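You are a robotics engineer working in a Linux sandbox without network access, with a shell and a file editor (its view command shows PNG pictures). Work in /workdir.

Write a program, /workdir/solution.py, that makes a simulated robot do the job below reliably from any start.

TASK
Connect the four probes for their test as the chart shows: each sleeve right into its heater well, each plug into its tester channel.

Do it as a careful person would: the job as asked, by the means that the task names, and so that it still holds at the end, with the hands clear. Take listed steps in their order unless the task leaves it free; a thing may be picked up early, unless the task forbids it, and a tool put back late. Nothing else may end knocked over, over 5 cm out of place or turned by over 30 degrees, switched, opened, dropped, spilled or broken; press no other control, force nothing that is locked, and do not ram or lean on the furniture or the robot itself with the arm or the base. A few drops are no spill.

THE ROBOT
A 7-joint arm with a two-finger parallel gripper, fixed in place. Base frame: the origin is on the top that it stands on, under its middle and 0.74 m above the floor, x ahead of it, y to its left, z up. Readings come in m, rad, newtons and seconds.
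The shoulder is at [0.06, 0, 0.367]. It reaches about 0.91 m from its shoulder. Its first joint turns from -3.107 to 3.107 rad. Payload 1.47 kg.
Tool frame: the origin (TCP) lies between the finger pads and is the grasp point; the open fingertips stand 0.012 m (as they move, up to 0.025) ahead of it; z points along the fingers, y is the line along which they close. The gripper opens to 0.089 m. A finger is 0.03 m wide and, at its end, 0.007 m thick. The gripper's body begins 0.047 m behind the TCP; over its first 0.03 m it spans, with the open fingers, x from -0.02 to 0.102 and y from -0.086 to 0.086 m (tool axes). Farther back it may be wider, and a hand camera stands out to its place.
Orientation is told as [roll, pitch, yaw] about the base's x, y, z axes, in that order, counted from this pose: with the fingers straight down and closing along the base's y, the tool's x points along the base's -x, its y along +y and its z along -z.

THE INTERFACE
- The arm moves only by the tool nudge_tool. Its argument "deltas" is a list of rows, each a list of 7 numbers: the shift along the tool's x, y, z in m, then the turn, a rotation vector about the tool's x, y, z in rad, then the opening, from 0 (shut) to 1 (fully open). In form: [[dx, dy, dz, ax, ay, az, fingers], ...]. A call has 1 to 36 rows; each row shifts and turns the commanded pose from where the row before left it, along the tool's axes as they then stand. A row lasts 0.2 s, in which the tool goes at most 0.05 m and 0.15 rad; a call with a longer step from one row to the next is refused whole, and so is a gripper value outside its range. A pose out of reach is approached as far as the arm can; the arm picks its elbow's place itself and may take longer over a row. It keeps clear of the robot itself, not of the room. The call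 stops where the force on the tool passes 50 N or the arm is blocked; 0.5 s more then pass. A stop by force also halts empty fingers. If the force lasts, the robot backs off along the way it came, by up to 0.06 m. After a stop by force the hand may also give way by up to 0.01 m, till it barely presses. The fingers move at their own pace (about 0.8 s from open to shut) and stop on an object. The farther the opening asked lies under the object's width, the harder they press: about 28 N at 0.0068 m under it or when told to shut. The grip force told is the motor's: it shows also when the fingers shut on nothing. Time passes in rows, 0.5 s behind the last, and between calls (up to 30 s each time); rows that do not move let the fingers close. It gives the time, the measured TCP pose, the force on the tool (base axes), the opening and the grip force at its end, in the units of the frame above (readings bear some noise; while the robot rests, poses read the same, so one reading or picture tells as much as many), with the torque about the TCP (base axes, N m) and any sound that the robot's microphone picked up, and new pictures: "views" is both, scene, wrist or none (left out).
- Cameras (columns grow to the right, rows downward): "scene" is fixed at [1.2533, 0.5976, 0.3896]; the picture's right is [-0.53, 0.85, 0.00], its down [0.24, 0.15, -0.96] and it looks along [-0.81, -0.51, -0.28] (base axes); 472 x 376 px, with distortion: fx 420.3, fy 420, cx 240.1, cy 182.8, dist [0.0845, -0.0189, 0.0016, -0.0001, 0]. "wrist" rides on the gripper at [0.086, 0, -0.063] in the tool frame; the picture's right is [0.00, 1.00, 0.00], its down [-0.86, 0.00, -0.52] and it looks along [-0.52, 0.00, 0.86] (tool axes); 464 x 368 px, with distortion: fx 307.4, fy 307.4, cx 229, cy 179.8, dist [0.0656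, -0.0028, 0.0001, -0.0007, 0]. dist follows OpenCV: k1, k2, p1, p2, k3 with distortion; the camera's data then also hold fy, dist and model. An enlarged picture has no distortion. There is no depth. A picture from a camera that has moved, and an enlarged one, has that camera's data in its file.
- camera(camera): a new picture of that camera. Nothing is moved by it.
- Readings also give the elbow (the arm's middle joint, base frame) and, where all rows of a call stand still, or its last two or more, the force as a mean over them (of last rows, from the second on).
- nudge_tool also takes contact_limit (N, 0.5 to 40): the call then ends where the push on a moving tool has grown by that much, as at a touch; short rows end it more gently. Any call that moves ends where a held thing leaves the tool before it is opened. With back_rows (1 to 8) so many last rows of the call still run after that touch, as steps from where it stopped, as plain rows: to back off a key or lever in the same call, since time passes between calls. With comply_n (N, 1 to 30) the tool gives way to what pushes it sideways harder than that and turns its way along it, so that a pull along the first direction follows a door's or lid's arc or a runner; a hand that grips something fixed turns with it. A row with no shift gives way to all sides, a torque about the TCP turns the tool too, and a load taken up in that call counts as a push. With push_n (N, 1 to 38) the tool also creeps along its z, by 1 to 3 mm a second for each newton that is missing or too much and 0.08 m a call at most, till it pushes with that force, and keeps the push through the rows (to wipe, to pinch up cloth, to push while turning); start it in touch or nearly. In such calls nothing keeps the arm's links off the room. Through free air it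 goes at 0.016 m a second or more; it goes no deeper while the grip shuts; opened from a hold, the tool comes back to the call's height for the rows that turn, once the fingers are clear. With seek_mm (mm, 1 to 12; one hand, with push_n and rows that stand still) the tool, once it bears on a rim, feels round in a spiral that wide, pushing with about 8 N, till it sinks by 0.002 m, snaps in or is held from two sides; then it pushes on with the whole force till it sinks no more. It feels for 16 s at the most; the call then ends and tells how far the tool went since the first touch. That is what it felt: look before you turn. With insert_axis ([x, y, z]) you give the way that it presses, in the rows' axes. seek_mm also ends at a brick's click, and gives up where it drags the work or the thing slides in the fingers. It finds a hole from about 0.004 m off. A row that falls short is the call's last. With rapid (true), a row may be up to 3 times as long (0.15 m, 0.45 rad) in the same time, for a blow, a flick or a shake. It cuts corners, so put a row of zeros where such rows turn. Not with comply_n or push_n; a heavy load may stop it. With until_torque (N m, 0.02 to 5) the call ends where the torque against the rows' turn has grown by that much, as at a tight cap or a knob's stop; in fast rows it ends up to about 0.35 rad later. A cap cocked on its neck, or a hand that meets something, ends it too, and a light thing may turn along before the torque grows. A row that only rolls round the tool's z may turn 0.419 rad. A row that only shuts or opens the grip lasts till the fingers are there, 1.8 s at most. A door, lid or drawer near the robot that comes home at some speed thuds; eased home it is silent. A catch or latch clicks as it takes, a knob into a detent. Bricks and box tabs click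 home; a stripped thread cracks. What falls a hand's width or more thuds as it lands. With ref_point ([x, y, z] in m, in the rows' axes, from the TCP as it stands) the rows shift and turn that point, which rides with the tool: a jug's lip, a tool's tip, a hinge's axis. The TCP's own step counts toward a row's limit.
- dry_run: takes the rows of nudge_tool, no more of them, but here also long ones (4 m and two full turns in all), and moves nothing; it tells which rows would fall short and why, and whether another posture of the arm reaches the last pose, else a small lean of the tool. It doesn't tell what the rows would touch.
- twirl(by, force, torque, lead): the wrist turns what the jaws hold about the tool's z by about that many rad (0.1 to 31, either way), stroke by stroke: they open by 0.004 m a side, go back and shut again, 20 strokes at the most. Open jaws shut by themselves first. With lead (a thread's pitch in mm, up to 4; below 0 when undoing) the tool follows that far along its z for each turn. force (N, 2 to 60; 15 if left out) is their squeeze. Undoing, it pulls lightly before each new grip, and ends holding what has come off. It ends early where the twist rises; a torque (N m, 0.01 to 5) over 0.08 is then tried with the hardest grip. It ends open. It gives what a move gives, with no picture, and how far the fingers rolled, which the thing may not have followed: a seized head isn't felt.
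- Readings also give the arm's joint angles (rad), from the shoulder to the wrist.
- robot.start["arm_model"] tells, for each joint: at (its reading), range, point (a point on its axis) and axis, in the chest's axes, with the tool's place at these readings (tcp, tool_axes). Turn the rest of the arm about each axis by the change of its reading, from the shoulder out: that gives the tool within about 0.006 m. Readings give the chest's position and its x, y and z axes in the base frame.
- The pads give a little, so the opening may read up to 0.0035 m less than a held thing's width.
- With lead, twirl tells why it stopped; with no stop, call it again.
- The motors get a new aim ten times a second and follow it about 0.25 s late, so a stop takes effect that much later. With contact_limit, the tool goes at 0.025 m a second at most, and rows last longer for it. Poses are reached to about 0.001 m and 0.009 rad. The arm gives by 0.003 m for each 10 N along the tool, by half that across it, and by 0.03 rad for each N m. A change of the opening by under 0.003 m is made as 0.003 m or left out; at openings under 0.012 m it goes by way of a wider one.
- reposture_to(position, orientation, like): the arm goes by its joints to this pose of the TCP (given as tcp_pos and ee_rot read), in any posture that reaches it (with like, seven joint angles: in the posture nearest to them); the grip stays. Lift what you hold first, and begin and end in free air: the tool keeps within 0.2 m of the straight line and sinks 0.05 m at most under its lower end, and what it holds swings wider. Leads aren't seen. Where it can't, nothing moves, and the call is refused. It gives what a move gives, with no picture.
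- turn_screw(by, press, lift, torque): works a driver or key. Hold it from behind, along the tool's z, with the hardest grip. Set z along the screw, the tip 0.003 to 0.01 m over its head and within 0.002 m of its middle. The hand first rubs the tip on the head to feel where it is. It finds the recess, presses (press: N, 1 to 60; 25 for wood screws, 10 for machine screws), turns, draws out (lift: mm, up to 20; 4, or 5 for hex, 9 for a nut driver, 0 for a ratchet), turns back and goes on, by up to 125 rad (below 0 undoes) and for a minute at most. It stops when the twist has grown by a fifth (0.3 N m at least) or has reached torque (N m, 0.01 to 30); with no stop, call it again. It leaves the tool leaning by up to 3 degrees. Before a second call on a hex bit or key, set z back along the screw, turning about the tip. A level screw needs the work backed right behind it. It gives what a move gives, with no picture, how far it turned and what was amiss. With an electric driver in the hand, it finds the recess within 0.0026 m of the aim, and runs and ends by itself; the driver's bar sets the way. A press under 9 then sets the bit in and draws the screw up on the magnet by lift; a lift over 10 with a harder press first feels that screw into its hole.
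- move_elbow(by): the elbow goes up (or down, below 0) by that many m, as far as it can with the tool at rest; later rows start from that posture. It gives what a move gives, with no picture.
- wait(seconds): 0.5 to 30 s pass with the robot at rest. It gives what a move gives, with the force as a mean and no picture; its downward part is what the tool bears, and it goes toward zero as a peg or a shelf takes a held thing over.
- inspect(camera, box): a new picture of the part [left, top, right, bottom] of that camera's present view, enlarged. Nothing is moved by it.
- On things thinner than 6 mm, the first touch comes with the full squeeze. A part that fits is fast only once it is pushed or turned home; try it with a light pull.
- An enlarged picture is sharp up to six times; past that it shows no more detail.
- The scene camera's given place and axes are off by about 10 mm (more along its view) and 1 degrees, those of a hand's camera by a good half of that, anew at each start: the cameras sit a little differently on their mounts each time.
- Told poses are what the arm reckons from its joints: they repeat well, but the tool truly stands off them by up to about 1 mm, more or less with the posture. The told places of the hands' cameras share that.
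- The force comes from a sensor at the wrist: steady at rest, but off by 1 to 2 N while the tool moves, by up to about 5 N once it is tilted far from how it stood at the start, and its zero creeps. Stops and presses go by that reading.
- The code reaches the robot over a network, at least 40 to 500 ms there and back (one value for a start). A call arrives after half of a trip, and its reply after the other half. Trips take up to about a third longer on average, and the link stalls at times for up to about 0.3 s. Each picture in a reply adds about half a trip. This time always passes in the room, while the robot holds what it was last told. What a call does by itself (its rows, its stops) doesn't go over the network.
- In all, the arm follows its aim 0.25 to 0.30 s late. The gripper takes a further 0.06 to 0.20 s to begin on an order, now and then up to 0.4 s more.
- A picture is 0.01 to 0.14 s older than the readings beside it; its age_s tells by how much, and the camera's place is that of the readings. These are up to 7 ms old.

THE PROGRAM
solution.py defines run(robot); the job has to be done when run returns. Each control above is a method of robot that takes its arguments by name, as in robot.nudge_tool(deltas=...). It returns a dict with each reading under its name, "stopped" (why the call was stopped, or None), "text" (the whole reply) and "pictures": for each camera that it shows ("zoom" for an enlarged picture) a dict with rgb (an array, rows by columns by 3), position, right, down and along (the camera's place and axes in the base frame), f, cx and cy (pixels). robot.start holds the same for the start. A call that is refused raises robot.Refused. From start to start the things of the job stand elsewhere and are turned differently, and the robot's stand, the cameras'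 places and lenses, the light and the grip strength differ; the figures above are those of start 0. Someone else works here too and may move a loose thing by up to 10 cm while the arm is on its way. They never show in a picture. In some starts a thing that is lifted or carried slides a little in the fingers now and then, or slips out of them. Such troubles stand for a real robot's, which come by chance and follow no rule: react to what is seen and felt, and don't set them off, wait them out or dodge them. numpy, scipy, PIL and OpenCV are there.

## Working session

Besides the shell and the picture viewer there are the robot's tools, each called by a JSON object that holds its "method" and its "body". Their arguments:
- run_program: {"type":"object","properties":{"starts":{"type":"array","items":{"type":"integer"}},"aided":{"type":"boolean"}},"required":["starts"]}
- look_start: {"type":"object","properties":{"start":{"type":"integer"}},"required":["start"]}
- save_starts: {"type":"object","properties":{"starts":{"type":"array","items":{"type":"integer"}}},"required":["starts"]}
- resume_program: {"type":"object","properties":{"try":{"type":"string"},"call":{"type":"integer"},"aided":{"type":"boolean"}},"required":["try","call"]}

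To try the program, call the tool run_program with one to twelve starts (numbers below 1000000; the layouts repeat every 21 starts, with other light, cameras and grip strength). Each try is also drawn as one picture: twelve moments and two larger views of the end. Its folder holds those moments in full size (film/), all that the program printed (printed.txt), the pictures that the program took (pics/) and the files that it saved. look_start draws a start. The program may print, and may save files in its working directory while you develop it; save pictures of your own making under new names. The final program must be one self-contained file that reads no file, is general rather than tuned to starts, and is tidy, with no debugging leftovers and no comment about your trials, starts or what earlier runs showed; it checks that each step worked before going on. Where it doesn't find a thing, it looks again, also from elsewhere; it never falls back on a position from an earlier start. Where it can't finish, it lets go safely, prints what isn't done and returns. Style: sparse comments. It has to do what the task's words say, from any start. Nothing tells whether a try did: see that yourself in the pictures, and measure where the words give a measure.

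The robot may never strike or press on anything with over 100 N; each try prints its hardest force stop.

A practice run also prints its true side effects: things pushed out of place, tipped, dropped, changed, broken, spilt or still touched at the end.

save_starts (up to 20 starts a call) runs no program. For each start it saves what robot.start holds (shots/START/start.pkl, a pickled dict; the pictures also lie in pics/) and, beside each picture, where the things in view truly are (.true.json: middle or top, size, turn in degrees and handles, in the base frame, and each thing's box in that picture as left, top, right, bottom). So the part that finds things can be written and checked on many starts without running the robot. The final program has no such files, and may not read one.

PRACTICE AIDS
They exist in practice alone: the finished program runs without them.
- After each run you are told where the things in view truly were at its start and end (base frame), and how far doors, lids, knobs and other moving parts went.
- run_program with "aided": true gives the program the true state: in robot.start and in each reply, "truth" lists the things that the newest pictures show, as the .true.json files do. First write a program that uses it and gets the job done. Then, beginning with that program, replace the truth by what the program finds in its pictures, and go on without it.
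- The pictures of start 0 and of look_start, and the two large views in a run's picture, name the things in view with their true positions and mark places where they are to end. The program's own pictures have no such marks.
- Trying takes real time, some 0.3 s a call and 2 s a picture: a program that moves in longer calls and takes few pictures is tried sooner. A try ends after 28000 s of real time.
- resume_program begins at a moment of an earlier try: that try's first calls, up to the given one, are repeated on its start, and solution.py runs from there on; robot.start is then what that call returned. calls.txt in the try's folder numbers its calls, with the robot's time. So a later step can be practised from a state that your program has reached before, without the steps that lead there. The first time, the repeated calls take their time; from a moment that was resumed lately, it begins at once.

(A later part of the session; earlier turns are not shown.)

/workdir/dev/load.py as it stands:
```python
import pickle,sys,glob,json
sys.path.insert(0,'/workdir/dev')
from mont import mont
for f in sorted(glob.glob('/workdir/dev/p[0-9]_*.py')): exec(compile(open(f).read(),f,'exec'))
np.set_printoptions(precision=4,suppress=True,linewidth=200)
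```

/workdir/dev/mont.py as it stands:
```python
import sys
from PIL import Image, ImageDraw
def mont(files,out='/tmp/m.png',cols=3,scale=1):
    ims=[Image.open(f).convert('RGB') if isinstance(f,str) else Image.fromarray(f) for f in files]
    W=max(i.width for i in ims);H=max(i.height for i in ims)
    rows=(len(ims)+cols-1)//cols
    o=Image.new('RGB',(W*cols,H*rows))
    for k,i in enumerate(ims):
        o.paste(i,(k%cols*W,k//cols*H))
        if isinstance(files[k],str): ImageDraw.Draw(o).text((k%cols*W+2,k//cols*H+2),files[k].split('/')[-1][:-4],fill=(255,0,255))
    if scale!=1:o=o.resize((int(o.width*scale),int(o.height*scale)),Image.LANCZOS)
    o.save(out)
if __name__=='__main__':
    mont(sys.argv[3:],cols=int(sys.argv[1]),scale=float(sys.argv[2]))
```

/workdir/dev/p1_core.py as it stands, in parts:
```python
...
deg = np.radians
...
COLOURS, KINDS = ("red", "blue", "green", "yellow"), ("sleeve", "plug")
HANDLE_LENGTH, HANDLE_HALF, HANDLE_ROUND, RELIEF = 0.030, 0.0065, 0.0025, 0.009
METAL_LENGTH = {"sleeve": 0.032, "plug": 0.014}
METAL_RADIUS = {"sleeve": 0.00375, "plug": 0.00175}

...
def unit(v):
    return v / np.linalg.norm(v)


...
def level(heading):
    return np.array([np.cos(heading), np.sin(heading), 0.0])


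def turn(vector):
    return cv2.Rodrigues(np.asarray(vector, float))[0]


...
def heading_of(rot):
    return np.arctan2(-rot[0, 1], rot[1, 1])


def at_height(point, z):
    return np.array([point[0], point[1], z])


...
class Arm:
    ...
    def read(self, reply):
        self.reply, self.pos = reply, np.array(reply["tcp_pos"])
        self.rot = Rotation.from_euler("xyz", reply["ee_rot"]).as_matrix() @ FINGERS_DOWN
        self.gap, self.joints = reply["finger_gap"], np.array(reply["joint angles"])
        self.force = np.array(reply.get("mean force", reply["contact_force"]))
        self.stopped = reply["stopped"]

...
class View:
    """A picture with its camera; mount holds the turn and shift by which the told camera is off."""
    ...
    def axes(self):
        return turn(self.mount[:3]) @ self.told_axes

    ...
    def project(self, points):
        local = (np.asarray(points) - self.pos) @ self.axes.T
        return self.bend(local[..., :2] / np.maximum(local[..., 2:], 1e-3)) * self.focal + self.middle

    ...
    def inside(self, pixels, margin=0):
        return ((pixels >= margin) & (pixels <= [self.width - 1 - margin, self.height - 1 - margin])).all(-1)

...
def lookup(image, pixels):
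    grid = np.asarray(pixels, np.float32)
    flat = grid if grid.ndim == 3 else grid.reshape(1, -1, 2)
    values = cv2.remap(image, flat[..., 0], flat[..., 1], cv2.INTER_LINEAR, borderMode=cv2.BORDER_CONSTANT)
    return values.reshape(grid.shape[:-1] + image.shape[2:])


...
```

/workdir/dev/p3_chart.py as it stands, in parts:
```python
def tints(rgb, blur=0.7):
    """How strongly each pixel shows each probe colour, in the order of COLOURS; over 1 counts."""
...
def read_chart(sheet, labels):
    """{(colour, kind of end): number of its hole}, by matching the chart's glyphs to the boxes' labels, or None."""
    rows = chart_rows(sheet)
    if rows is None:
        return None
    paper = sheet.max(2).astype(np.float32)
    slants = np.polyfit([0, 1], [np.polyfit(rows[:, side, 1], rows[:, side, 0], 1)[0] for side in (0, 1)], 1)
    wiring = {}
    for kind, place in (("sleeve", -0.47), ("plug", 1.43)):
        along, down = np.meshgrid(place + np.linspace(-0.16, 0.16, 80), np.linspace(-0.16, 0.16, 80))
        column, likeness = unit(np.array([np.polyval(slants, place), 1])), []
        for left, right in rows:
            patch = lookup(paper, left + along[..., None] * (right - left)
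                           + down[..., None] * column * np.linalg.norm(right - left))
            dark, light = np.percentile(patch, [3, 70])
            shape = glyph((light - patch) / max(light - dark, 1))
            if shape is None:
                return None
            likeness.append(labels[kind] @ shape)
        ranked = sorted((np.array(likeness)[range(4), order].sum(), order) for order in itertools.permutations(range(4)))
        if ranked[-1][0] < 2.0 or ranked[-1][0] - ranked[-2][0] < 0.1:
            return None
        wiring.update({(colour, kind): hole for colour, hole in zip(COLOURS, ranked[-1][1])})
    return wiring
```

```bash
cd /workdir; sed -i 's/ranked\[-2\]\[0\] < 0.1:/ranked[-2][0] < 0.06:/' dev/p3_chart.py; cat > dev/p4_probes.py <<'E'

class End:
    """One end of a probe: the middle of its handle's front face, and axes whose x runs along the metal."""

    def __init__(self, colour, kind, front, frame, match=0.0):
        self.colour, self.kind, self.front, self.frame, self.match = colour, kind, front, frame, match

    @property
    def heading(self):
        return np.arctan2(self.frame[1, 0], self.frame[0, 0])

    @property
    def pitch(self):
        return np.arcsin(self.frame[2, 0])

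    @property
    def middle(self):
        return self.at(-HANDLE_LENGTH / 2)

    @property
    def tip(self):
        return self.at(METAL_LENGTH[self.kind])

    def at(self, along):
        return self.front + np.multiply.outer(along, self.frame[:, 0])

    def nudged(self, change):
        """Shifted along its own axes by change[:3] and turned about its handle's middle by change[3:]."""
        frame = self.frame @ turn(change[3:])
        front = self.middle + self.frame @ change[:3] + frame[:, 0] * HANDLE_LENGTH / 2
        return End(self.colour, self.kind, front, frame, self.match)

    def carried(self, before, after):
        """As it stands when what holds it has gone from one (position, axes) to another."""
        spin = after[1] @ before[1].T
        return End(self.colour, self.kind, after[0] + spin @ (self.front - before[0]), spin @ self.frame, self.match)


def probe_parts(kind):
    """Points that span the handle, its strain relief and the metal, each a convex body."""
    def rings(*sections):
        angles = np.linspace(0, 2 * np.pi, 24, endpoint=False)
        return np.array([[x, r * np.cos(a), r * np.sin(a)] for x, r in sections for a in angles])

    ball = np.array([unit(np.array(v)) for v in itertools.product((-2, -1, -0.01, 0.01, 1, 2), repeat=3)])
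    core = np.array([HANDLE_LENGTH / 2, HANDLE_HALF, HANDLE_HALF]) - HANDLE_ROUND
    length, radius = METAL_LENGTH[kind], METAL_RADIUS[kind]
    return (np.sign(ball) * core + ball * HANDLE_ROUND - [HANDLE_LENGTH / 2, 0, 0],
            rings((-HANDLE_LENGTH, 0.0039), (-HANDLE_LENGTH - RELIEF, 0.0027)),
            rings((0, radius), (length - 0.0007, radius), (length, radius - 0.0007)))


PARTS = {kind: probe_parts(kind) for kind in KINDS}


def silhouette(view, end):
    """Points on an end's outline in its own axes, their outward normals in the picture, and their parts."""
    hulls, points, normals, parts = [], [], [], []
    for part in PARTS[end.kind]:
        pixels = view.project(end.front + part @ end.frame.T).astype(np.float32)
        order = cv2.convexHull(pixels, returnPoints=False)[:, 0]
        hulls.append((part[np.r_[order, order[0]]], pixels[np.r_[order, order[0]]]))
    spacing = 0.001 * view.scale(end.front)
    for i, (corners, pixels) in enumerate(hulls):
        way = np.r_[0, np.cumsum(np.linalg.norm(np.diff(pixels, axis=0), axis=1))]
        stops = np.linspace(0, way[-1], max(8, int(way[-1] / spacing)), endpoint=False)
        both = np.array([np.interp(stops, way, column) for column in np.hstack([corners, pixels]).T]).T
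        tangent = np.roll(both[:, 3:], -1, 0) - np.roll(both[:, 3:], 1, 0)
        cover = hulls[0 if i else 1][1]
        for point, (dx, dy) in zip(both, tangent):
            free = cv2.pointPolygonTest(cover, tuple(point[3:]), True) < -0.5 * spacing
            if free and (i != 1 or point[0] > 0.0005 - HANDLE_LENGTH - RELIEF) and view.inside(point[3:], 1):
                points.append(point[:3])
                normals.append(unit(np.array([dy, -dx])))
                parts.append(i)
    return np.reshape(points, (-1, 3)), np.reshape(normals, (-1, 2)), np.array(parts)


def edge_profiles(view, end, reach, blur):
    """For each outline point: how edge-like the picture is along its normal, and how changes move it there."""
    points, normals, parts = silhouette(view, end)
    scale = view.scale(end.front)
    if len(points) == 0:
        return np.zeros((0, 2 * STOPS + 1)), np.zeros((0, 6)), np.zeros(0), parts
    pixels = view.project(end.front + points @ end.frame.T)
    step = reach * scale / STOPS
    rgb = lookup(view.rgb, pixels[:, None] + np.arange(-STOPS, STOPS + 1)[:, None] * step * normals[:, None])
    width = max(0.6, 0.00012 * scale) / step
    slope = ndimage.gaussian_filter1d(np.log(rgb + 14.0), width, axis=1, order=1) * width
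    edge = np.linalg.norm(slope, axis=2)
    edge /= ndimage.maximum_filter1d(edge, int(6 * width) // 2 * 2 + 1, axis=1) + 0.04
    tint = ndimage.gaussian_filter1d(np.clip(tints(rgb)[..., COLOURS.index(end.colour)], 0, 2), width, axis=1)
    inner, outer = (ndimage.shift(tint, (0, side * int(2 * width + 1)), order=0, mode="nearest") for side in (1, -1))
    coloured = np.clip(inner, 0, 1) * np.clip(0.35 + inner - outer, 0, 1)
    edge *= np.where(parts[:, None] < 2, coloured, np.clip(1.5 - inner, 0, 1))
    if blur:
        edge = ndimage.gaussian_filter1d(edge, blur * scale / step, axis=1) * np.hypot(1, blur * scale / step / width)
    moved = [end.nudged(change) for change in np.eye(6) * 1e-4]
    motion = np.array([((view.project(e.front + points @ e.frame.T) - pixels) * normals).sum(1) for e in moved]).T
    lengthwise = unit(view.project(end.tip) - view.project(end.front))
    return edge, motion / 1e-4 / step, 1 + 2 * np.abs(normals @ lengthwise), parts


STOPS = 60


def fit_end(views, end, spread):
    """Fits an end to the edges in the views; spread is how far off it may be, as for End.nudged."""
    random, spread, total = np.random.default_rng(0), np.array(spread, float), np.zeros(6)
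    for share, reach, blur in ((1.0, 0.008, 0.0006), (0.4, 0.004, 0.0002), (0.15, 0.003, 0.0)):
        found = [edge_profiles(view, end, reach, blur) for view in views]
        edge, motion, weight, parts = (np.concatenate(column) for column in zip(*found))
        if len(edge) < 20:
            return End(end.colour, end.kind, end.front, end.frame)

        def strength(changes):
            stops = np.clip(np.rint(changes @ motion.T).astype(int) + STOPS, 0, 2 * STOPS)
            return edge[np.arange(len(edge)), stops]

        mean, scatter = np.zeros(6), np.diag(spread * share) ** 2
        for _ in range(10):
            changes = random.multivariate_normal(mean, scatter, 500)
            cost = 0.006 * np.log1p((((total + changes) / (spread + 1e-9)) ** 2)).sum(1)
            best = changes[np.argsort(cost - strength(changes) @ weight / weight.sum())[:40]]
            mean, scatter = best.mean(0), 1.5 * np.cov(best.T) + np.diag(spread * 0.01) ** 2
        end, total = end.nudged(mean), total + mean
    strong = strength(mean)
    end.match = strong[parts < 2].mean() if (parts < 2).any() else 0.0
    end.metal = strong[parts == 2].mean() if (parts == 2).any() else 0.0
    return end
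E
cat > /tmp/t3.py <<'E'
exec(open('/workdir/dev/load.py').read())
import time
def draw(v,e,c=(255,0,255),im=None):
    im=v.rgb.copy() if im is None else im
    p,n,k=silhouette(v,e)
    for q in v.project(e.front+p@e.frame.T): cv2.circle(im,(int(q[0]*16),int(q[1]*16)),16,c,-1,cv2.LINE_AA,4)
    return im
if __name__=='__main__':
  ims=[]; rng=np.random.default_rng(1)
  for s in (12,13,14,15,16,18,20):
    L=pickle.load(open(f'/workdir/runs/011_start{s}/log.pkl','rb'))
    for l in L:
        if 'centre' not in l: continue
        v=View(l['P'],l['mount']); col=l['tag'].split()[0]; kind=l['tag'].split()[-1]
        best=None; t=time.time()
        for h in np.arange(-30,31,15):
            h=deg(h+(0 if kind=='sleeve' else 180)); f=at_height(l['centre'],0.0065)+level(h)*(-0.001 if kind=='sleeve' else 0.008)
            e=fit_end([v],End(col,kind,f+np.r_[rng.normal(0,0.001,2),0],turn([0,0,h])),[0.003,0.003,0,0,0,0.15])
            if best is None or e.match>best.match: best=e
        o=fit_end([v],End(col,KINDS[kind=='sleeve'],best.front,best.frame),[0.001,0.001,0,0,0,0.05])
        print(s,col,kind,((best.at(0.001 if kind=='sleeve' else -0.008)-l['centre'])*1000).round(1),np.degrees(best.heading).round(),round(best.match,2),round(best.metal,2),round(o.metal,2),round((time.time()-t)/6,2))
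        ims.append(draw(v,best))
  mont(ims[8:16]+ims[32:36],cols=3)
E
python3 /tmp/t3.py
```

```text
12 red plug [-1.6 -0.2 -0.5] 178.0 0.63 0.54 0.25 0.04
12 blue plug [-1.9 -1.  -0.5] -179.0 0.44 0.57 0.2 0.03
12 green plug [-1.7 -0.3 -0.5] -168.0 0.5 0.65 0.27 0.03
12 yellow plug [-1.8 -0.5 -0.5] -173.0 0.65 0.45 0.16 0.03
12 red sleeve [-3.2  0.7 -0.5] -2.0 0.56 0.63 0.63 0.04
12 blue sleeve [-3.3  0.6 -0.5] 1.0 0.44 0.63 0.41 0.04
12 green sleeve [-4.1  1.1 -0.5] 9.0 0.52 0.65 0.53 0.04
12 yellow sleeve [-3.6  0.6 -0.5] 7.0 0.57 0.57 0.38 0.04
13 red plug [-0.1 -0.1 -0.5] -174.0 0.48 0.78 0.28 0.04
13 blue plug [ 0.6 -0.7 -0.5] 172.0 0.74 0.55 0.13 0.03
13 green plug [-0.5  0.7 -0.5] -164.0 0.58 0.67 0.19 0.03
13 yellow plug [-0.1  0.  -0.5] 173.0 0.55 0.63 0.12 0.03
13 red sleeve [-0.9  0.3 -0.5] 13.0 0.6 0.65 0.49 0.04
13 blue sleeve [-1.4  1.1  0.5] -13.0 0.55 0.46 0.35 0.04
13 green sleeve [ 0.3  1.2 -2.5] 34.0 0.7 0.45 0.43 0.04
13 yellow sleeve [-0.2  1.4 -0.5] -8.0 0.66 0.45 0.4 0.04
14 red plug [ 1.3 -0.2 -0.5] -172.0 0.61 0.53 0.19 0.03
14 blue plug [ 1.6 -0.4 -0.5] -169.0 0.51 0.39 0.17 0.03
14 green plug [ 1.8  0.2 -0.5] -176.0 0.49 0.71 0.16 0.03
14 yellow plug [ 1.6 -0.7 -0.5] 174.0 0.54 0.51 0.19 0.03
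14 red sleeve [ 0.5 -0.2 -0.5] 2.0 0.63 0.62 0.56 0.04
14 blue sleeve [ 0.3 -1.  -0.5] 12.0 0.46 0.69 0.36 0.04
14 green sleeve [ 0.7 -0.1 -0.5] 4.0 0.53 0.61 0.51 0.04
14 yellow sleeve [ 0.  -0.6 -0.5] -7.0 0.65 0.45 0.5 0.04
15 red plug [ 1.2 -2.  -0.5] 171.0 0.53 0.51 0.22 0.04
15 blue plug [ 0.4 -2.5 -0.5] 180.0 0.42 0.51 0.15 0.03
15 green plug [-0.3 -2.3 -0.5] 178.0 0.56 0.53 0.15 0.03
15 yellow plug [ 0.1 -2.1 -0.5] -177.0 0.53 0.44 0.13 0.03
15 red sleeve [-1.1 -1.5 -0.5] -11.0 0.61 0.52 0.47 0.04
15 blue sleeve [-0.6 -1.5 -0.5] -0.0 0.43 0.48 0.39 0.04
15 green sleeve [ 0.  -1.5  0.5] -1.0 0.58 0.6 0.57 0.04
15 yellow sleeve [ 0.1 -1.4 -0.5] 3.0 0.63 0.69 0.34 0.04
16 red plug [ 0.8 -0.7 -0.5] -173.0 0.64 0.4 0.23 0.03
16 blue plug [ 1.3 -0.5 -0.5] 175.0 0.54 0.36 0.26 0.03
16 green plug [ 0.6 -1.  -2.5] -154.0 0.61 0.46 0.19 0.03
16 yellow plug [ 1.  -0.8 -0.5] -173.0 0.55 0.52 0.22 0.03
16 red sleeve [ 0.7  0.3 -0.5] 7.0 0.55 0.6 0.46 0.04
16 blue sleeve [-0.6 -0.  -0.5] -5.0 0.66 0.41 0.46 0.04
16 green sleeve [ 0.2  0.5 -0.5] -3.0 0.58 0.56 0.57 0.04
16 yellow sleeve [ 0.4 -0.5 -0.5] 1.0 0.57 0.58 0.6 0.04
18 red plug [ 0.6  1.2 -0.5] 165.0 0.64 0.48 0.15 0.03
18 blue plug [ 0.3  1.4 -0.5] -178.0 0.48 0.48 0.12 0.03
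18 green plug [ 0.1  2.1 -0.5] -179.0 0.65 0.49 0.09 0.03
18 yellow plug [ 0.   0.7 -0.5] 172.0 0.54 0.56 0.16 0.03
18 red sleeve [-0.5  1.6 -0.5] -16.0 0.62 0.59 0.45 0.04
18 blue sleeve [-0.3  1.4 -0.5] 2.0 0.48 0.56 0.39 0.04
18 green sleeve [-0.6  1.4 -0.5] -5.0 0.63 0.57 0.57 0.04
18 yellow sleeve [-0.9  1.  -0.5] -9.0 0.57 0.48 0.59 0.04
20 red plug [-0.8 -1.5 -0.5] 171.0 0.63 0.58 0.16 0.03
20 blue plug [-1.  -1.5 -0.5] 177.0 0.49 0.28 0.19 0.04
20 green plug [-0.7 -1.3 -0.5] -176.0 0.54 0.52 0.2 0.03
20 yellow plug [-1.4 -1.9 -0.5] 170.0 0.52 0.51 0.19 0.03
20 red sleeve [-1.3 -0.7 -0.5] -2.0 0.56 0.64 0.54 0.03
20 blue sleeve [-1.1 -0.  -0.5] -4.0 0.48 0.51 0.32 0.04
20 green sleeve [-1.5 -0.3 -0.5] -2.0 0.61 0.58 0.56 0.03
20 yellow sleeve [-1.4  0.1 -0.5] -11.0 0.6 0.49 0.54 0.04
```

View /tmp/m.png

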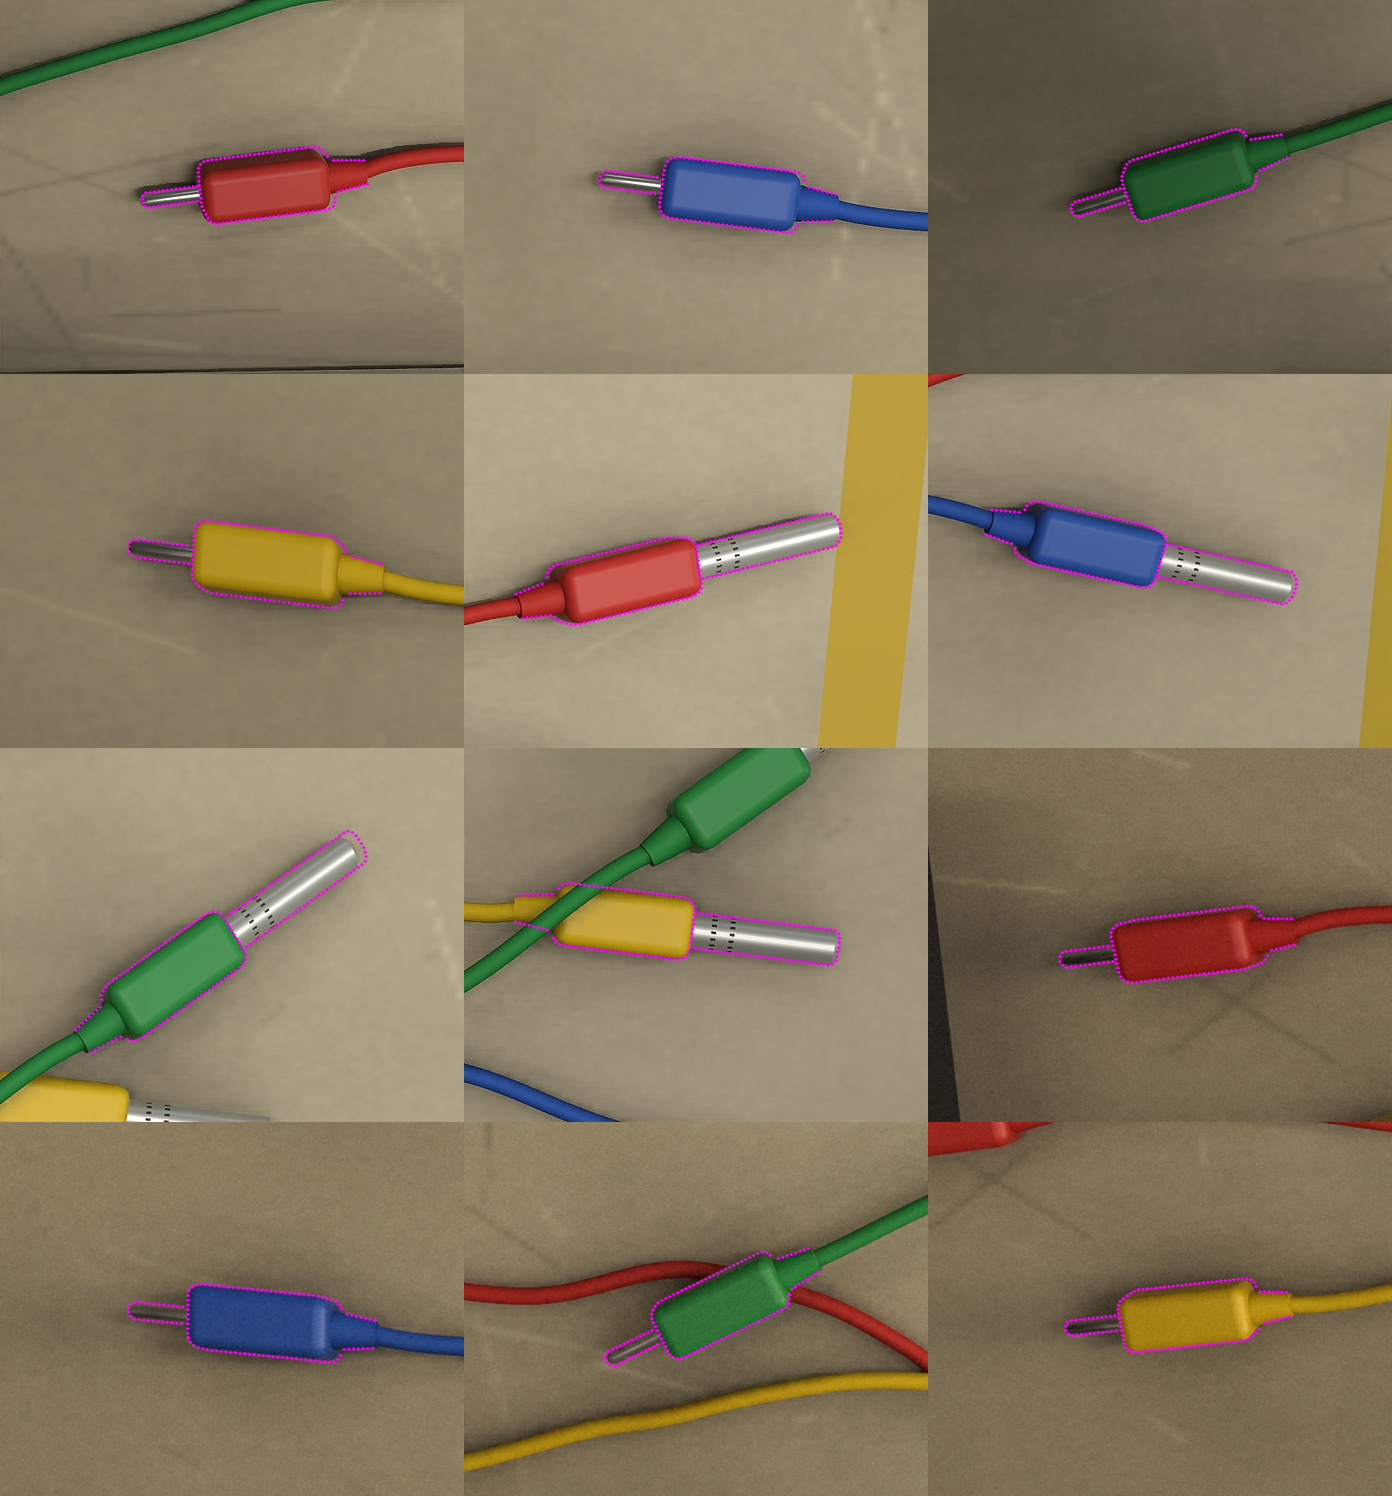

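```bash
cd /workdir; cat > /tmp/t4.py <<'E'
exec(open('/tmp/t3.py').read().split("if __name__")[0])
D=[]
for s in (13,14,16,18,20):
    L=pickle.load(open(f'/workdir/runs/011_start{s}/log.pkl','rb'))
    for l in L:
        if 'centre' not in l or l['centre'][2]>0.008: continue
        v=View(l['P'],l['mount']); col=l['tag'].split()[0]; kind=l['tag'].split()[-1]
        es=[]
        for h in (-15,0,15):
            h=deg(h+(0 if kind=='sleeve' else 180)); f=at_height(l['centre'],0.0065)+level(h)*(-0.001 if kind=='sleeve' else 0.008)
            es.append(fit_end([v],End(col,kind,f,turn([0,0,h])),[0.003,0.003,0,0,0,0.15]))
        D.append((v,max(es,key=lambda e:e.match)))
P=dict(L=0.030,H=0.0065,R=0.0025,r0=0.0039,r1=0.0027,RL=0.009,sr=0.00375,pr=0.00175,sl=0.032,pl=0.014,sc=0.0007,pc=0.0007)
def parts(kind,P):
    def rings(*sections):
        angles = np.linspace(0, 2 * np.pi, 24, endpoint=False)
        return np.array([[x, r * np.cos(a), r * np.sin(a)] for x, r in sections for a in angles])
    ball = np.array([unit(np.array(v)) for v in itertools.product((-2, -1, -0.01, 0.01, 1, 2), repeat=3)])
    core = np.array([P['L'] / 2, P['H'], P['H']]) - P['R']
    length, radius,c = (P['sl'],P['sr'],P['sc']) if kind=='sleeve' else (P['pl'],P['pr'],P['pc'])
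    return (np.sign(ball) * core + ball * P['R'] - [P['L'] / 2, 0, 0],rings((-P['L'], P['r0']), (-P['L'] - P['RL'], P['r1'])),rings((0, radius), (length - c, radius), (length, radius - c)))
def score(P):
    for k in KINDS: PARTS[k]=parts(k,P)
    t=[]
    for v,e in D[::2]+D[1::6]:
        e=fit_end([v],e,[0.001,0.001,0,0,0,0.03]); t.append(e.match*2+e.metal)
    return np.mean(t)
best=score(P); print(best)
for k,st in dict(R=0.0005,H=0.00012,L=0.0003,r0=0.0003,r1=0.0002,sr=0.00012,pr=0.00012,sl=0.0003,pl=0.0003,pc=0.0004).items():
    r=[]
    for d in (-2,-1,1,2):
        Q=dict(P); Q[k]=P[k]+d*st
        if Q[k]>0: r.append((round(score(Q),3),Q[k]))
    print(k,best,r,flush=True)
    if max(r)[0]>best+0.002: best,P[k]=max(r)
print(P)
E
python3 /tmp/t4.py
```

```text
1.717987060239944
R 1.717987060239944 [(np.float64(1.42), 0.0015), (np.float64(1.54), 0.002), (np.float64(1.937), 0.003), (np.float64(1.967), 0.0035)]
H 1.967 [(np.float64(1.615), 0.00626), (np.float64(1.817), 0.006379999999999999), (np.float64(1.857), 0.00662), (np.float64(1.592), 0.0067399999999999995)]
L 1.967 [(np.float64(1.866), 0.0294), (np.float64(1.951), 0.029699999999999997), (np.float64(1.958), 0.0303), (np.float64(1.911), 0.0306)]
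r0 1.967 [(np.float64(1.849), 0.0033), (np.float64(1.917), 0.0036), (np.float64(1.915), 0.0042), (np.float64(1.832), 0.0045)]
r1 1.967 [(np.float64(1.893), 0.0023), (np.float64(1.947), 0.0025), (np.float64(1.929), 0.0029000000000000002), (np.float64(1.867), 0.0031000000000000003)]
sr 1.967 [(np.float64(1.891), 0.0035099999999999997), (np.float64(1.919), 0.00363), (np.float64(1.95), 0.0038699999999999997), (np.float64(1.89), 0.00399)]
pr 1.967 [(np.float64(1.979), 0.00151), (np.float64(1.982), 0.00163), (np.float64(1.925), 0.0018700000000000001), (np.float64(1.889), 0.00199)]
sl 1.982 [(np.float64(1.981), 0.0314), (np.float64(1.981), 0.0317), (np.float64(1.971), 0.0323), (np.float64(1.964), 0.032600000000000004)]
pl 1.982 [(np.float64(2.0), 0.0134), (np.float64(1.994), 0.0137), (np.float64(1.97), 0.0143), (np.float64(1.966), 0.0146)]
pc 2.0 [(np.float64(1.992), 0.0003), (np.float64(1.995), 0.0011), (np.float64(1.988), 0.0015)]
{'L': 0.03, 'H': 0.0065, 'R': 0.0035, 'r0': 0.0039, 'r1': 0.0027, 'RL': 0.009, 'sr': 0.00375, 'pr': 0.00163, 'sl': 0.032, 'pl': 0.0134, 'sc': 0.0007, 'pc': 0.0007}
```

```bash
cd /workdir; python3 - <<'E'
s=open('/workdir/dev/p4_probes.py').read()
i=s.index("    ball = np.array"); j=s.index("            rings((-HANDLE_LENGTH, 0.0039)")
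s=s[:i]+'''    half = np.array([HANDLE_LENGTH / 2, HANDLE_HALF, HANDLE_HALF])
    corners = [(half - CHAMFER * (1 - face)) * sign for face in np.eye(3) for sign in itertools.product((-1, 1), repeat=3)]
    length, radius = METAL_LENGTH[kind], METAL_RADIUS[kind]
    return (np.array(corners) - [HANDLE_LENGTH / 2, 0, 0],
'''+s[j:]
open('/workdir/dev/p4_probes.py','w').write(s)
s=open('/workdir/dev/p1_core.py').read()
s=s.replace("HANDLE_ROUND, RELIEF = 0.030, 0.0065, 0.0025, 0.009","CHAMFER, RELIEF = 0.030, 0.0065, 0.002, 0.009").replace('"plug": 0.014}','"plug": 0.0137}').replace('"plug": 0.00175}','"plug": 0.0016}')
open('/workdir/dev/p1_core.py','w').write(s)
E
cat > /tmp/t5.py <<'E'
exec(open('/tmp/t3.py').read().split("if __name__")[0])
ims=[]; rng=np.random.default_rng(1)
L=pickle.load(open('/workdir/runs/010_start1/log.pkl','rb'))
for g,idx in ((2,(2,3,4,5,8,12,16,20)),(27,(27,28,29,30,33,37,41,45))):
    l=L[g]; v0=View(l['P'],l['mount'])
    h=heading_of(l['R']); e0=End(l['col'],l['kind'],l['front'],turn([0,0,h]))
    for i in idx:
        v=View(L[i]['P'],L[i]['mount']); e=e0.carried((v0.pos,v0.axes.T),(v.pos,v.axes.T))
        out=[]
        for k in range(4):
            d=rng.normal(0,1,6)*[0.002,0.0005,0.002,0,0.06,0.01]*(k>0)
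            f=fit_end([v],e.nudged(d),[0.002,0.001,0.002,0,0.08,0.015])
            out.append(np.r_[(f.tip-e.tip)@e.frame*1000,np.degrees(f.pitch-e.pitch),f.match,f.metal].round(1))
            if k==0 and i in (idx[0],idx[1],idx[2],idx[5],idx[6],idx[7]): ims.append(draw(v,f))
        print(i,*out)
mont(ims,cols=3)
E
python3 /tmp/t5.py
```

```text
2 [-0.4  1.  -0.8 -2.3  0.3  0.6] [ 3.7  0.9 -0.7  1.1  0.4  0.7] [-1.7  1.  -1.2 -3.8  0.4  0.6] [-2.   6.   4.2  0.9  0.4  0.4]
3 [ 2.6  1.4 -0.2  0.8  0.5  0.7] [ 2.7  1.4 -0.3  0.9  0.5  0.7] [ 2.6  1.4 -0.1  1.   0.5  0.7] [ 2.6  1.4 -0.2  0.9  0.5  0.7]
4 [ 3.3  1.4 -0.5  1.   0.5  0.7] [ 3.3  1.4 -0.5  1.   0.5  0.7] [ 3.4  1.4 -0.5  1.   0.5  0.7] [ 3.3  1.4 -0.5  1.   0.5  0.7]
5 [ 3.3  1.4 -0.5  0.9  0.4  0.7] [-0.5  1.4 -0.8 -2.6  0.5  0.5] [ 3.4  1.4 -0.6  1.   0.5  0.7] [ 3.4  1.4 -0.5  1.   0.5  0.7]
8 [ 3.5  1.3 -0.2  1.5  0.5  0.7] [ 3.2  1.3 -0.1  1.4  0.5  0.7] [ 3.7  1.3 -0.2  1.6  0.6  0.7] [ 3.6  1.3 -0.2  1.5  0.5  0.7]
12 [3.3 1.3 0.3 2.1 0.5 0.7] [3.2 1.3 0.4 2.  0.5 0.7] [3.2 1.3 0.4 2.  0.5 0.7] [3.3 1.3 0.4 2.1 0.5 0.7]
16 [-0.7  1.4  1.1 -0.4  0.5  0.6] [3.5 1.3 1.2 3.2 0.5 0.7] [3.7 1.3 1.5 3.9 0.5 0.7] [-0.3  1.4  1.2  0.1  0.5  0.6]
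20 [3.1 1.4 2.1 4.2 0.6 0.6] [3.7 1.3 2.6 5.5 0.5 0.7] [2.7 1.4 2.3 4.3 0.5 0.7] [3.1 1.4 2.4 4.7 0.6 0.7]
27 [-1.   0.3 -0.8 -3.7  0.5  0.3] [-0.2  3.6 -1.  -2.5  0.5  0.2] [-1.   0.4 -0.9 -3.7  0.5  0.4] [-0.8  0.  -1.  -3.8  0.5  0.4]
28 [-0.7 -0.  -0.8 -3.2  0.5  0.3] [-0.7  0.  -0.8 -3.1  0.5  0.3] [-1.1 -0.1 -0.7 -3.4  0.5  0.3] [ 2.7  0.2 -1.5  0.1  0.5  0.5]
29 [-1.3  0.  -0.7 -3.5  0.5  0.2] [-1.5  0.1 -0.7 -4.1  0.6  0.2] [ 2.6 -0.2 -1.4  0.1  0.5  0.6] [ 2.6  0.2 -1.3  0.4  0.5  0.5]
30 [ 2.5  0.1 -1.4 -0.1  0.5  0.7] [ 2.6  0.1 -1.5 -0.1  0.5  0.7] [ 2.5  0.1 -1.4 -0.1  0.5  0.7] [ 2.5  0.1 -1.4 -0.1  0.5  0.7]
33 [-1.1  0.1 -0.4 -2.6  0.5  0.3] [-1.1 -0.  -0.3 -2.5  0.5  0.4] [-1.5  0.1 -0.4 -3.   0.5  0.3] [-1.   0.4 -0.4 -2.5  0.5  0.4]
37 [ 2.7  0.2 -1.3  0.3  0.5  0.6] [ 2.7  0.1 -1.4  0.3  0.5  0.6] [ 2.7  0.2 -1.3  0.3  0.5  0.6] [ 2.7  0.1 -1.4  0.3  0.4  0.6]
41 [ 3.   0.1 -1.4  0.7  0.5  0.6] [ 3.   0.1 -1.4  0.7  0.5  0.7] [ 2.8  0.1 -1.4  0.5  0.5  0.6] [ 2.9  0.1 -1.4  0.6  0.5  0.6]
45 [-1.   0.4 -0.4 -2.4  0.5  0.4] [-1.1  0.2 -0.4 -2.7  0.5  0.3] [-1.1  0.4 -0.3 -2.5  0.5  0.4] [-1.2  0.1 -0.4 -2.7  0.5  0.2]
```

View /tmp/m.png

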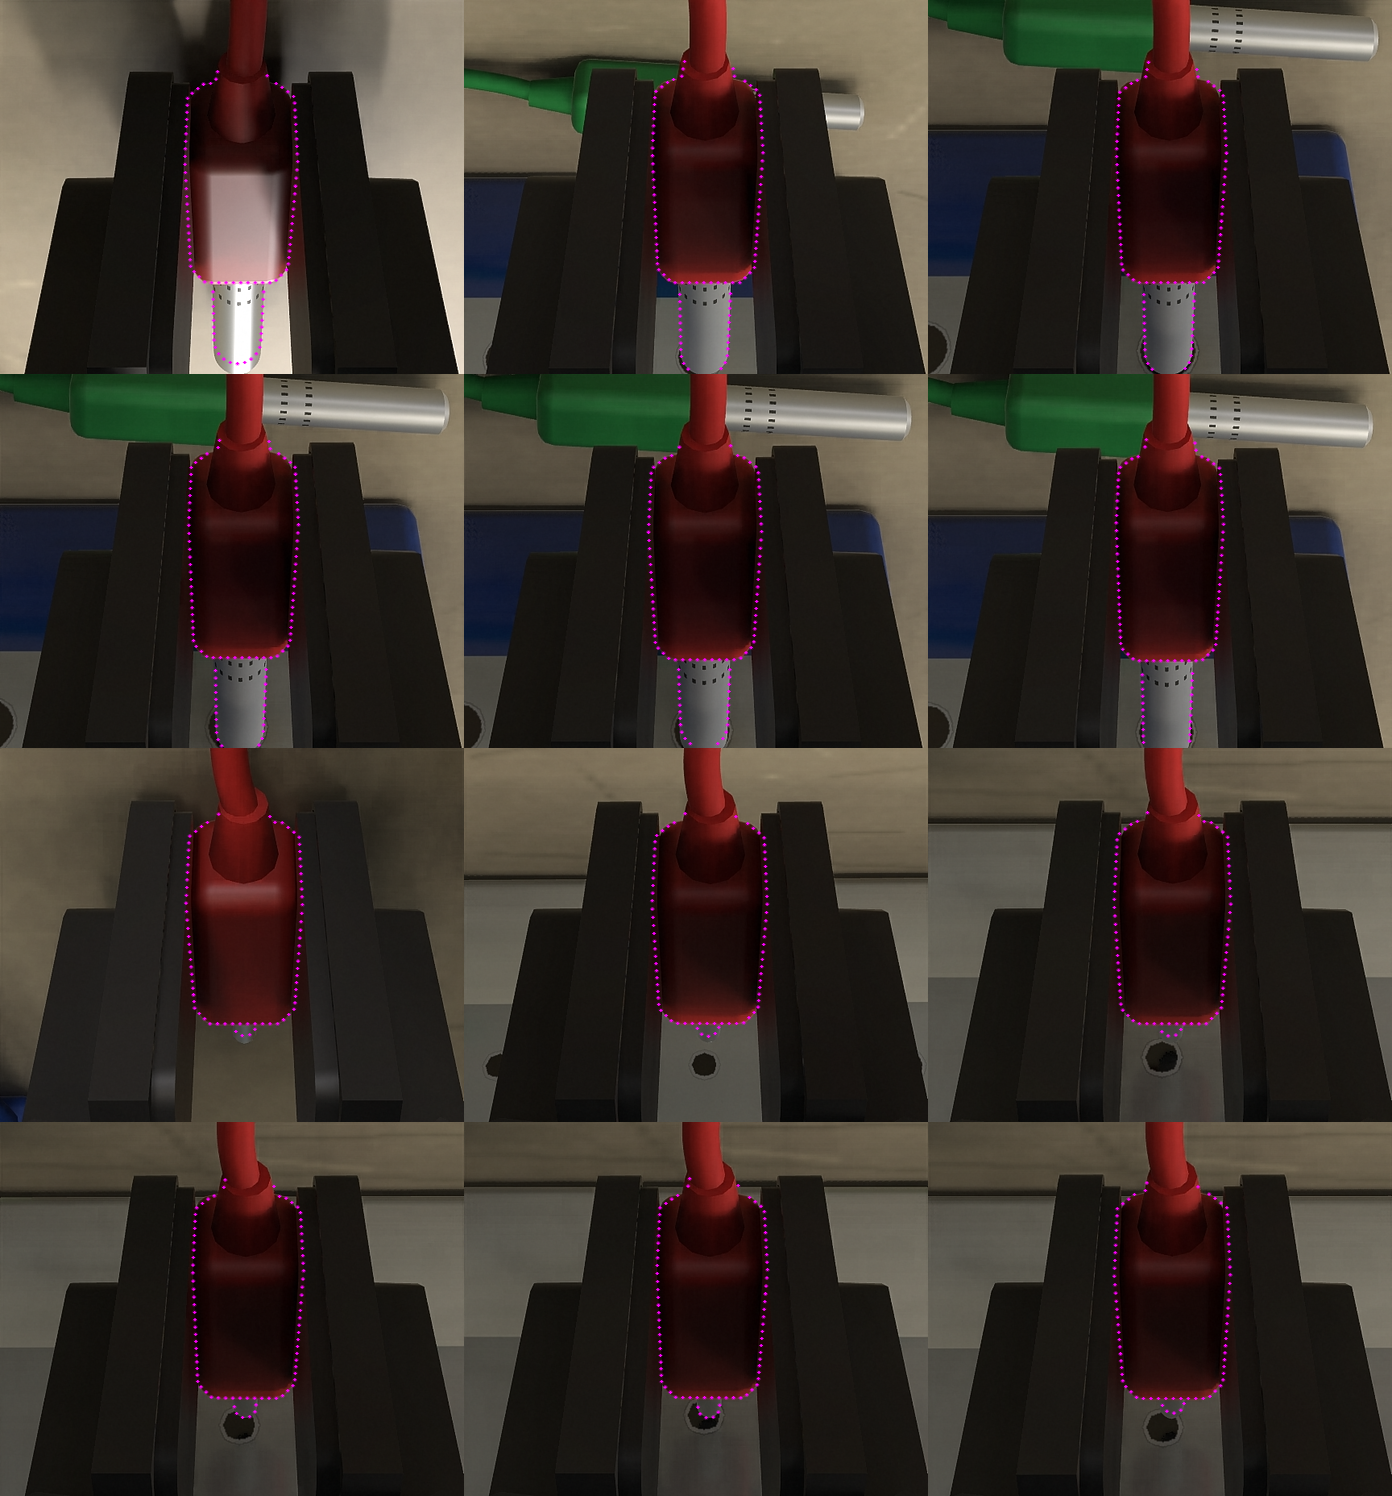

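```bash
cd /workdir; grep -E "pushed|off" runs/009_start1/log.txt | cut -c1-230 | head -40; grep -E "seek|pull" runs/010_start1/log.txt | cut -c1-420 | head -9
```

```text
off0,0 tip err right,up,in [ 0.079   0.4332 -4.5922] axis [ 0.3673 -0.9238  0.1084] F [-0.5  0.   0. ] [0.0, -0.07, 0.0] None
pushed tip err right,up,in [-0.1104  1.1006 35.0906] axis [ 0.3678 -0.9238  0.1068] F [ 0.2  1.6 -0.6] [0.06, -0.04, 0.0] None
pushed18 tip err right,up,in [-0.9949  0.884  32.1129] axis [ 0.386  -0.9185  0.0856] F [ 0.3  1.9 -0.2] [0.01, -0.05, 0.0] stopped in row 11: the force on the tool changed by as much 
off1,0 tip err right,up,in [ 1.2846  0.2126 -4.4001] axis [ 0.3646 -0.9253  0.1041] F [-0.1 -0.2 -0.3] [0.04, -0.02, 0.0] None
pushed tip err right,up,in [ 0.8616  1.3254 35.204 ] axis [ 0.3653 -0.9252  0.1028] F [0.7 1.6 0. ] [0.04, 0.01, 0.01] None
off0,1 tip err right,up,in [-0.6071  0.6244 -3.3845] axis [ 0.3647 -0.9253  0.1041] F [-0.1  0.  -0.1] [0.01, -0.01, 0.0] None
pushed tip err right,up,in [-0.1439  1.4927 35.051 ] axis [ 0.3655 -0.9252  0.1015] F [-0.6  2.4 -0.3] [0.13, 0.04, -0.03] None
off-2,0 tip err right,up,in [-2.2206 -0.2907 -4.4031] axis [ 0.3646 -0.9253  0.104 ] F [-0.3 -0.1  0. ] [0.02, -0.03, 0.0] None
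pushed tip err right,up,in [-2.6533  0.8902 35.0081] axis [ 0.365  -0.9253  0.1032] F [0.2 2.  0.8] [-0.01, 0.03, -0.01] None
off0,-2 tip err right,up,in [-0.4117 -1.9652 -3.9778] axis [ 0.3646 -0.9253  0.1042] F [ 0.  -0.1  0.3] [0.02, 0.01, 0.0] None
pushed tip err right,up,in [-0.0458 -0.7117 35.1861] axis [ 0.3652 -0.9253  0.1021] F [-1.2  2.5  0.1] [0.03, -0.05, -0.01] None
off3,0 tip err right,up,in [ 2.9833  0.2282 -4.0886] axis [ 0.3644 -0.9254  0.1041] F [-0.2  0.2 -0.2] [-0.02, -0.04, 0.0] None
pushed tip err right,up,in [ 2.372   0.9153 34.9122] axis [ 0.3654 -0.9252  0.1021] F [ 0.5  2.1 -0.1] [0.09, -0.01, 0.02] None
off0,0 tip err right,up,in [ 0.0112 -0.2765 -3.876 ] axis [ 0.3645 -0.9254  0.1041] F [ 0.2 -0.2 -0.3] [0.02, 0.03, 0.0] None
pushed tip err right,up,in [-0.4446  0.4958 34.9633] axis [ 0.3652 -0.9252  0.1032] F [0.4 1.2 0.1] [0.03, -0.04, 0.02] None
pushed18 tip err right,up,in [-1.0845 -0.0657 32.1689] axis [ 0.3816 -0.9204  0.0845] F [0.2 0.7 0.1] [0.03, 0.01, 0.0] stopped in row 11: the force on the tool changed by as much 
off0,0 tip err right,up,in [-0.0069 -0.2246 -4.357 ] axis [-0.003  -1.      0.0077] F [ 0.5  0.2 -0.3] [-0.02, 0.07, -0.01] None
pushed tip err right,up,in [-0.6841 -0.7938  9.1555] axis [-0.0021 -1.      0.0064] F [ 1.3  0.7 -1.5] [0.03, 0.02, 0.03] stopped in row 10: the force on the tool changed by as much 
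pushed18 tip err right,up,in [-0.5427 -0.7179 14.9649] axis [ 0.0051 -1.     -0.0021] F [ 1.8  0.8 -1.3] [0.0, 0.02, 0.01] stopped in row 10: the force on the tool changed by as much 
off1,0 tip err right,up,in [ 1.0601  0.1576 -4.2102] axis [-0.0099 -0.9999  0.0128] F [ 0.   0.  -0.5] [0.0, 0.0, 0.01] None
pushed tip err right,up,in [1.6401 1.2295 1.276 ] axis [-0.0099 -0.9999  0.0126] F [-0.2  1.3 -0.3] [-0.04, -0.01, 0.0] stopped in row 7: the force on the tool changed by as much a
off0,1 tip err right,up,in [-0.2057  1.0096 -4.2846] axis [-0.01   -0.9999  0.0132] F [ 0.  -0.1 -0.3] [0.03, 0.01, 0.0] None
pushed tip err right,up,in [-0.1645  0.1605  2.3376] axis [-0.0083 -0.9999  0.0076] F [ 0.8  1.3 -1.8] [0.03, 0.04, 0.01] stopped in row 9: the force on the tool changed by as much a
off-2,0 tip err right,up,in [-1.992   0.5122 -4.2418] axis [ 0.0003 -1.      0.008 ] F [ 0.   0.  -0.5] [-0.01, 0.0, 0.01] None
pushed tip err right,up,in [-0.7316 -0.5135  2.7289] axis [ 0.0023 -1.     -0.0012] F [-0.4  0.2 -2.4] [0.06, 0.05, -0.02] stopped in row 7: the force on the tool changed by as much a
off0,-2 tip err right,up,in [ 0.0428 -2.4968 -3.8906] axis [-0.0065 -0.9999  0.0086] F [ 0.   0.1 -0.7] [-0.02, 0.0, 0.01] None
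pushed tip err right,up,in [-0.6149 -0.9203  9.8849] axis [-0.0002 -1.      0.0039] F [-0.5  1.3  2.2] [-0.1, 0.03, -0.02] stopped in row 12: the force on the tool changed by as much 
off3,0 tip err right,up,in [ 3.0552 -0.1354 -4.3573] axis [-0.01   -0.9999  0.0106] F [ 0.   0.1 -0.4] [-0.02, 0.01, 0.0] None
pushed tip err right,up,in [ 3.7274 -0.0779  0.9175] axis [-0.0102 -0.9999  0.0058] F [-0.2  1.1 -0.5] [-0.01, 0.01, 0.01] stopped in row 8: the force on the tool changed by as much a
off0,0 tip err right,up,in [-0.631  -0.1431 -4.6133] axis [-0.0104 -0.9999  0.0098] F [-0.1 -0.4 -0.3] [0.06, -0.01, 0.01] None
pushed tip err right,up,in [-0.458  -0.2665  2.4683] axis [-0.0004 -1.      0.0052] F [ 0.3  0.7 -0.6] [-0.01, 0.03, 0.0] stopped in row 8: the force on the tool changed by as much a
pushed18 tip err right,up,in [-0.2166  0.1086  2.6415] axis [-0.0003 -1.     -0.0011] F [-0.3  0.3 -0.4] [-0.04, -0.02, 0.0] stopped in row 8: the force on the tool changed by as much a
6 seek [ 1.1 -1.3 20.2] ax [ 0.    -0.041] F [-1.5   5.53 -0.37] 54.5 ['the tool went since the first touch: [-0.0002, -0.0096, 0.0013]', 'stopped in row 3: it sank and bears again, or is held from two sides; the commanded pose is now the measured one']
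7 pull [ 1.  -1.  18.3] ax [-0.001 -0.039] F [-1.4  0.8  0. ] 56.7 ["stopped in row 6: the force on the tool changed by as much as was asked; the commanded pose now lies on the row's line, as far along as the tool got"]
10 seek [ 1.  -1.3 18.9] ax [ 0.014 -0.046] F [ 0.5   6.07 -0.96] 66.1 ['the tool went since the first touch: [-0.0004, -0.0186, 0.001]', 'stopped in row 3: it sank and bears again, or is held from two sides; the commanded pose is now the measured one']
11 pull [ 1.1 -1.5 16.9] ax [ 0.016 -0.05 ] F [0.  2.1 0. ] 68.2 ["stopped in row 6: the force on the tool changed by as much as was asked; the commanded pose now lies on the row's line, as far along as the tool got"]
14 seek [ 1.2 -2.1 20.5] ax [-0.006 -0.06 ] F [-0.53  6.65 -0.65] 78.8 ['the tool went since the first touch: [-0.0001, -0.022, -0.0008]', 'stopped in row 3: it sank and bears again, or is held from two sides; the commanded pose is now the measured one']
15 pull [ 1.3 -2.2 18.1] ax [-0.005 -0.06 ] F [-0.2  1.1 -0.3] 80.8 ["stopped in row 5: the force on the tool changed by as much as was asked; the commanded pose now lies on the row's line, as far along as the tool got"]
18 seek [ 1.1 -2.9 31.8] ax [ 0.004 -0.062] F [-0.16  8.    0.67] 94.7 ['the tool went since the first touch: [-0.0028, -0.0335, 0.0014]', 'heard: snap', 'stopped in row 3: it sank and bears again, or is held from two sides; the commanded pose is now the measured one']
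19 pull [ 1.2 -2.7 31.9] ax [ 0.003 -0.056] F [ 0.3 -0.4 -0.1] 96.9 ["stopped in row 6: the force on the tool changed by as much as was asked; the commanded pose now lies on the row's line, as far along as the tool got"]
22 seek [ 1.  -3.9 31.8] ax [ 0.001 -0.091] F [-0.11  8.19  0.57] 109.8 ['the tool went since the first touch: [-0.0006, -0.0336, 0.0004]', 'heard: snap', 'stopped in row 3: it sank and bears again, or is held from two sides; the commanded pose is now the measured one']
```

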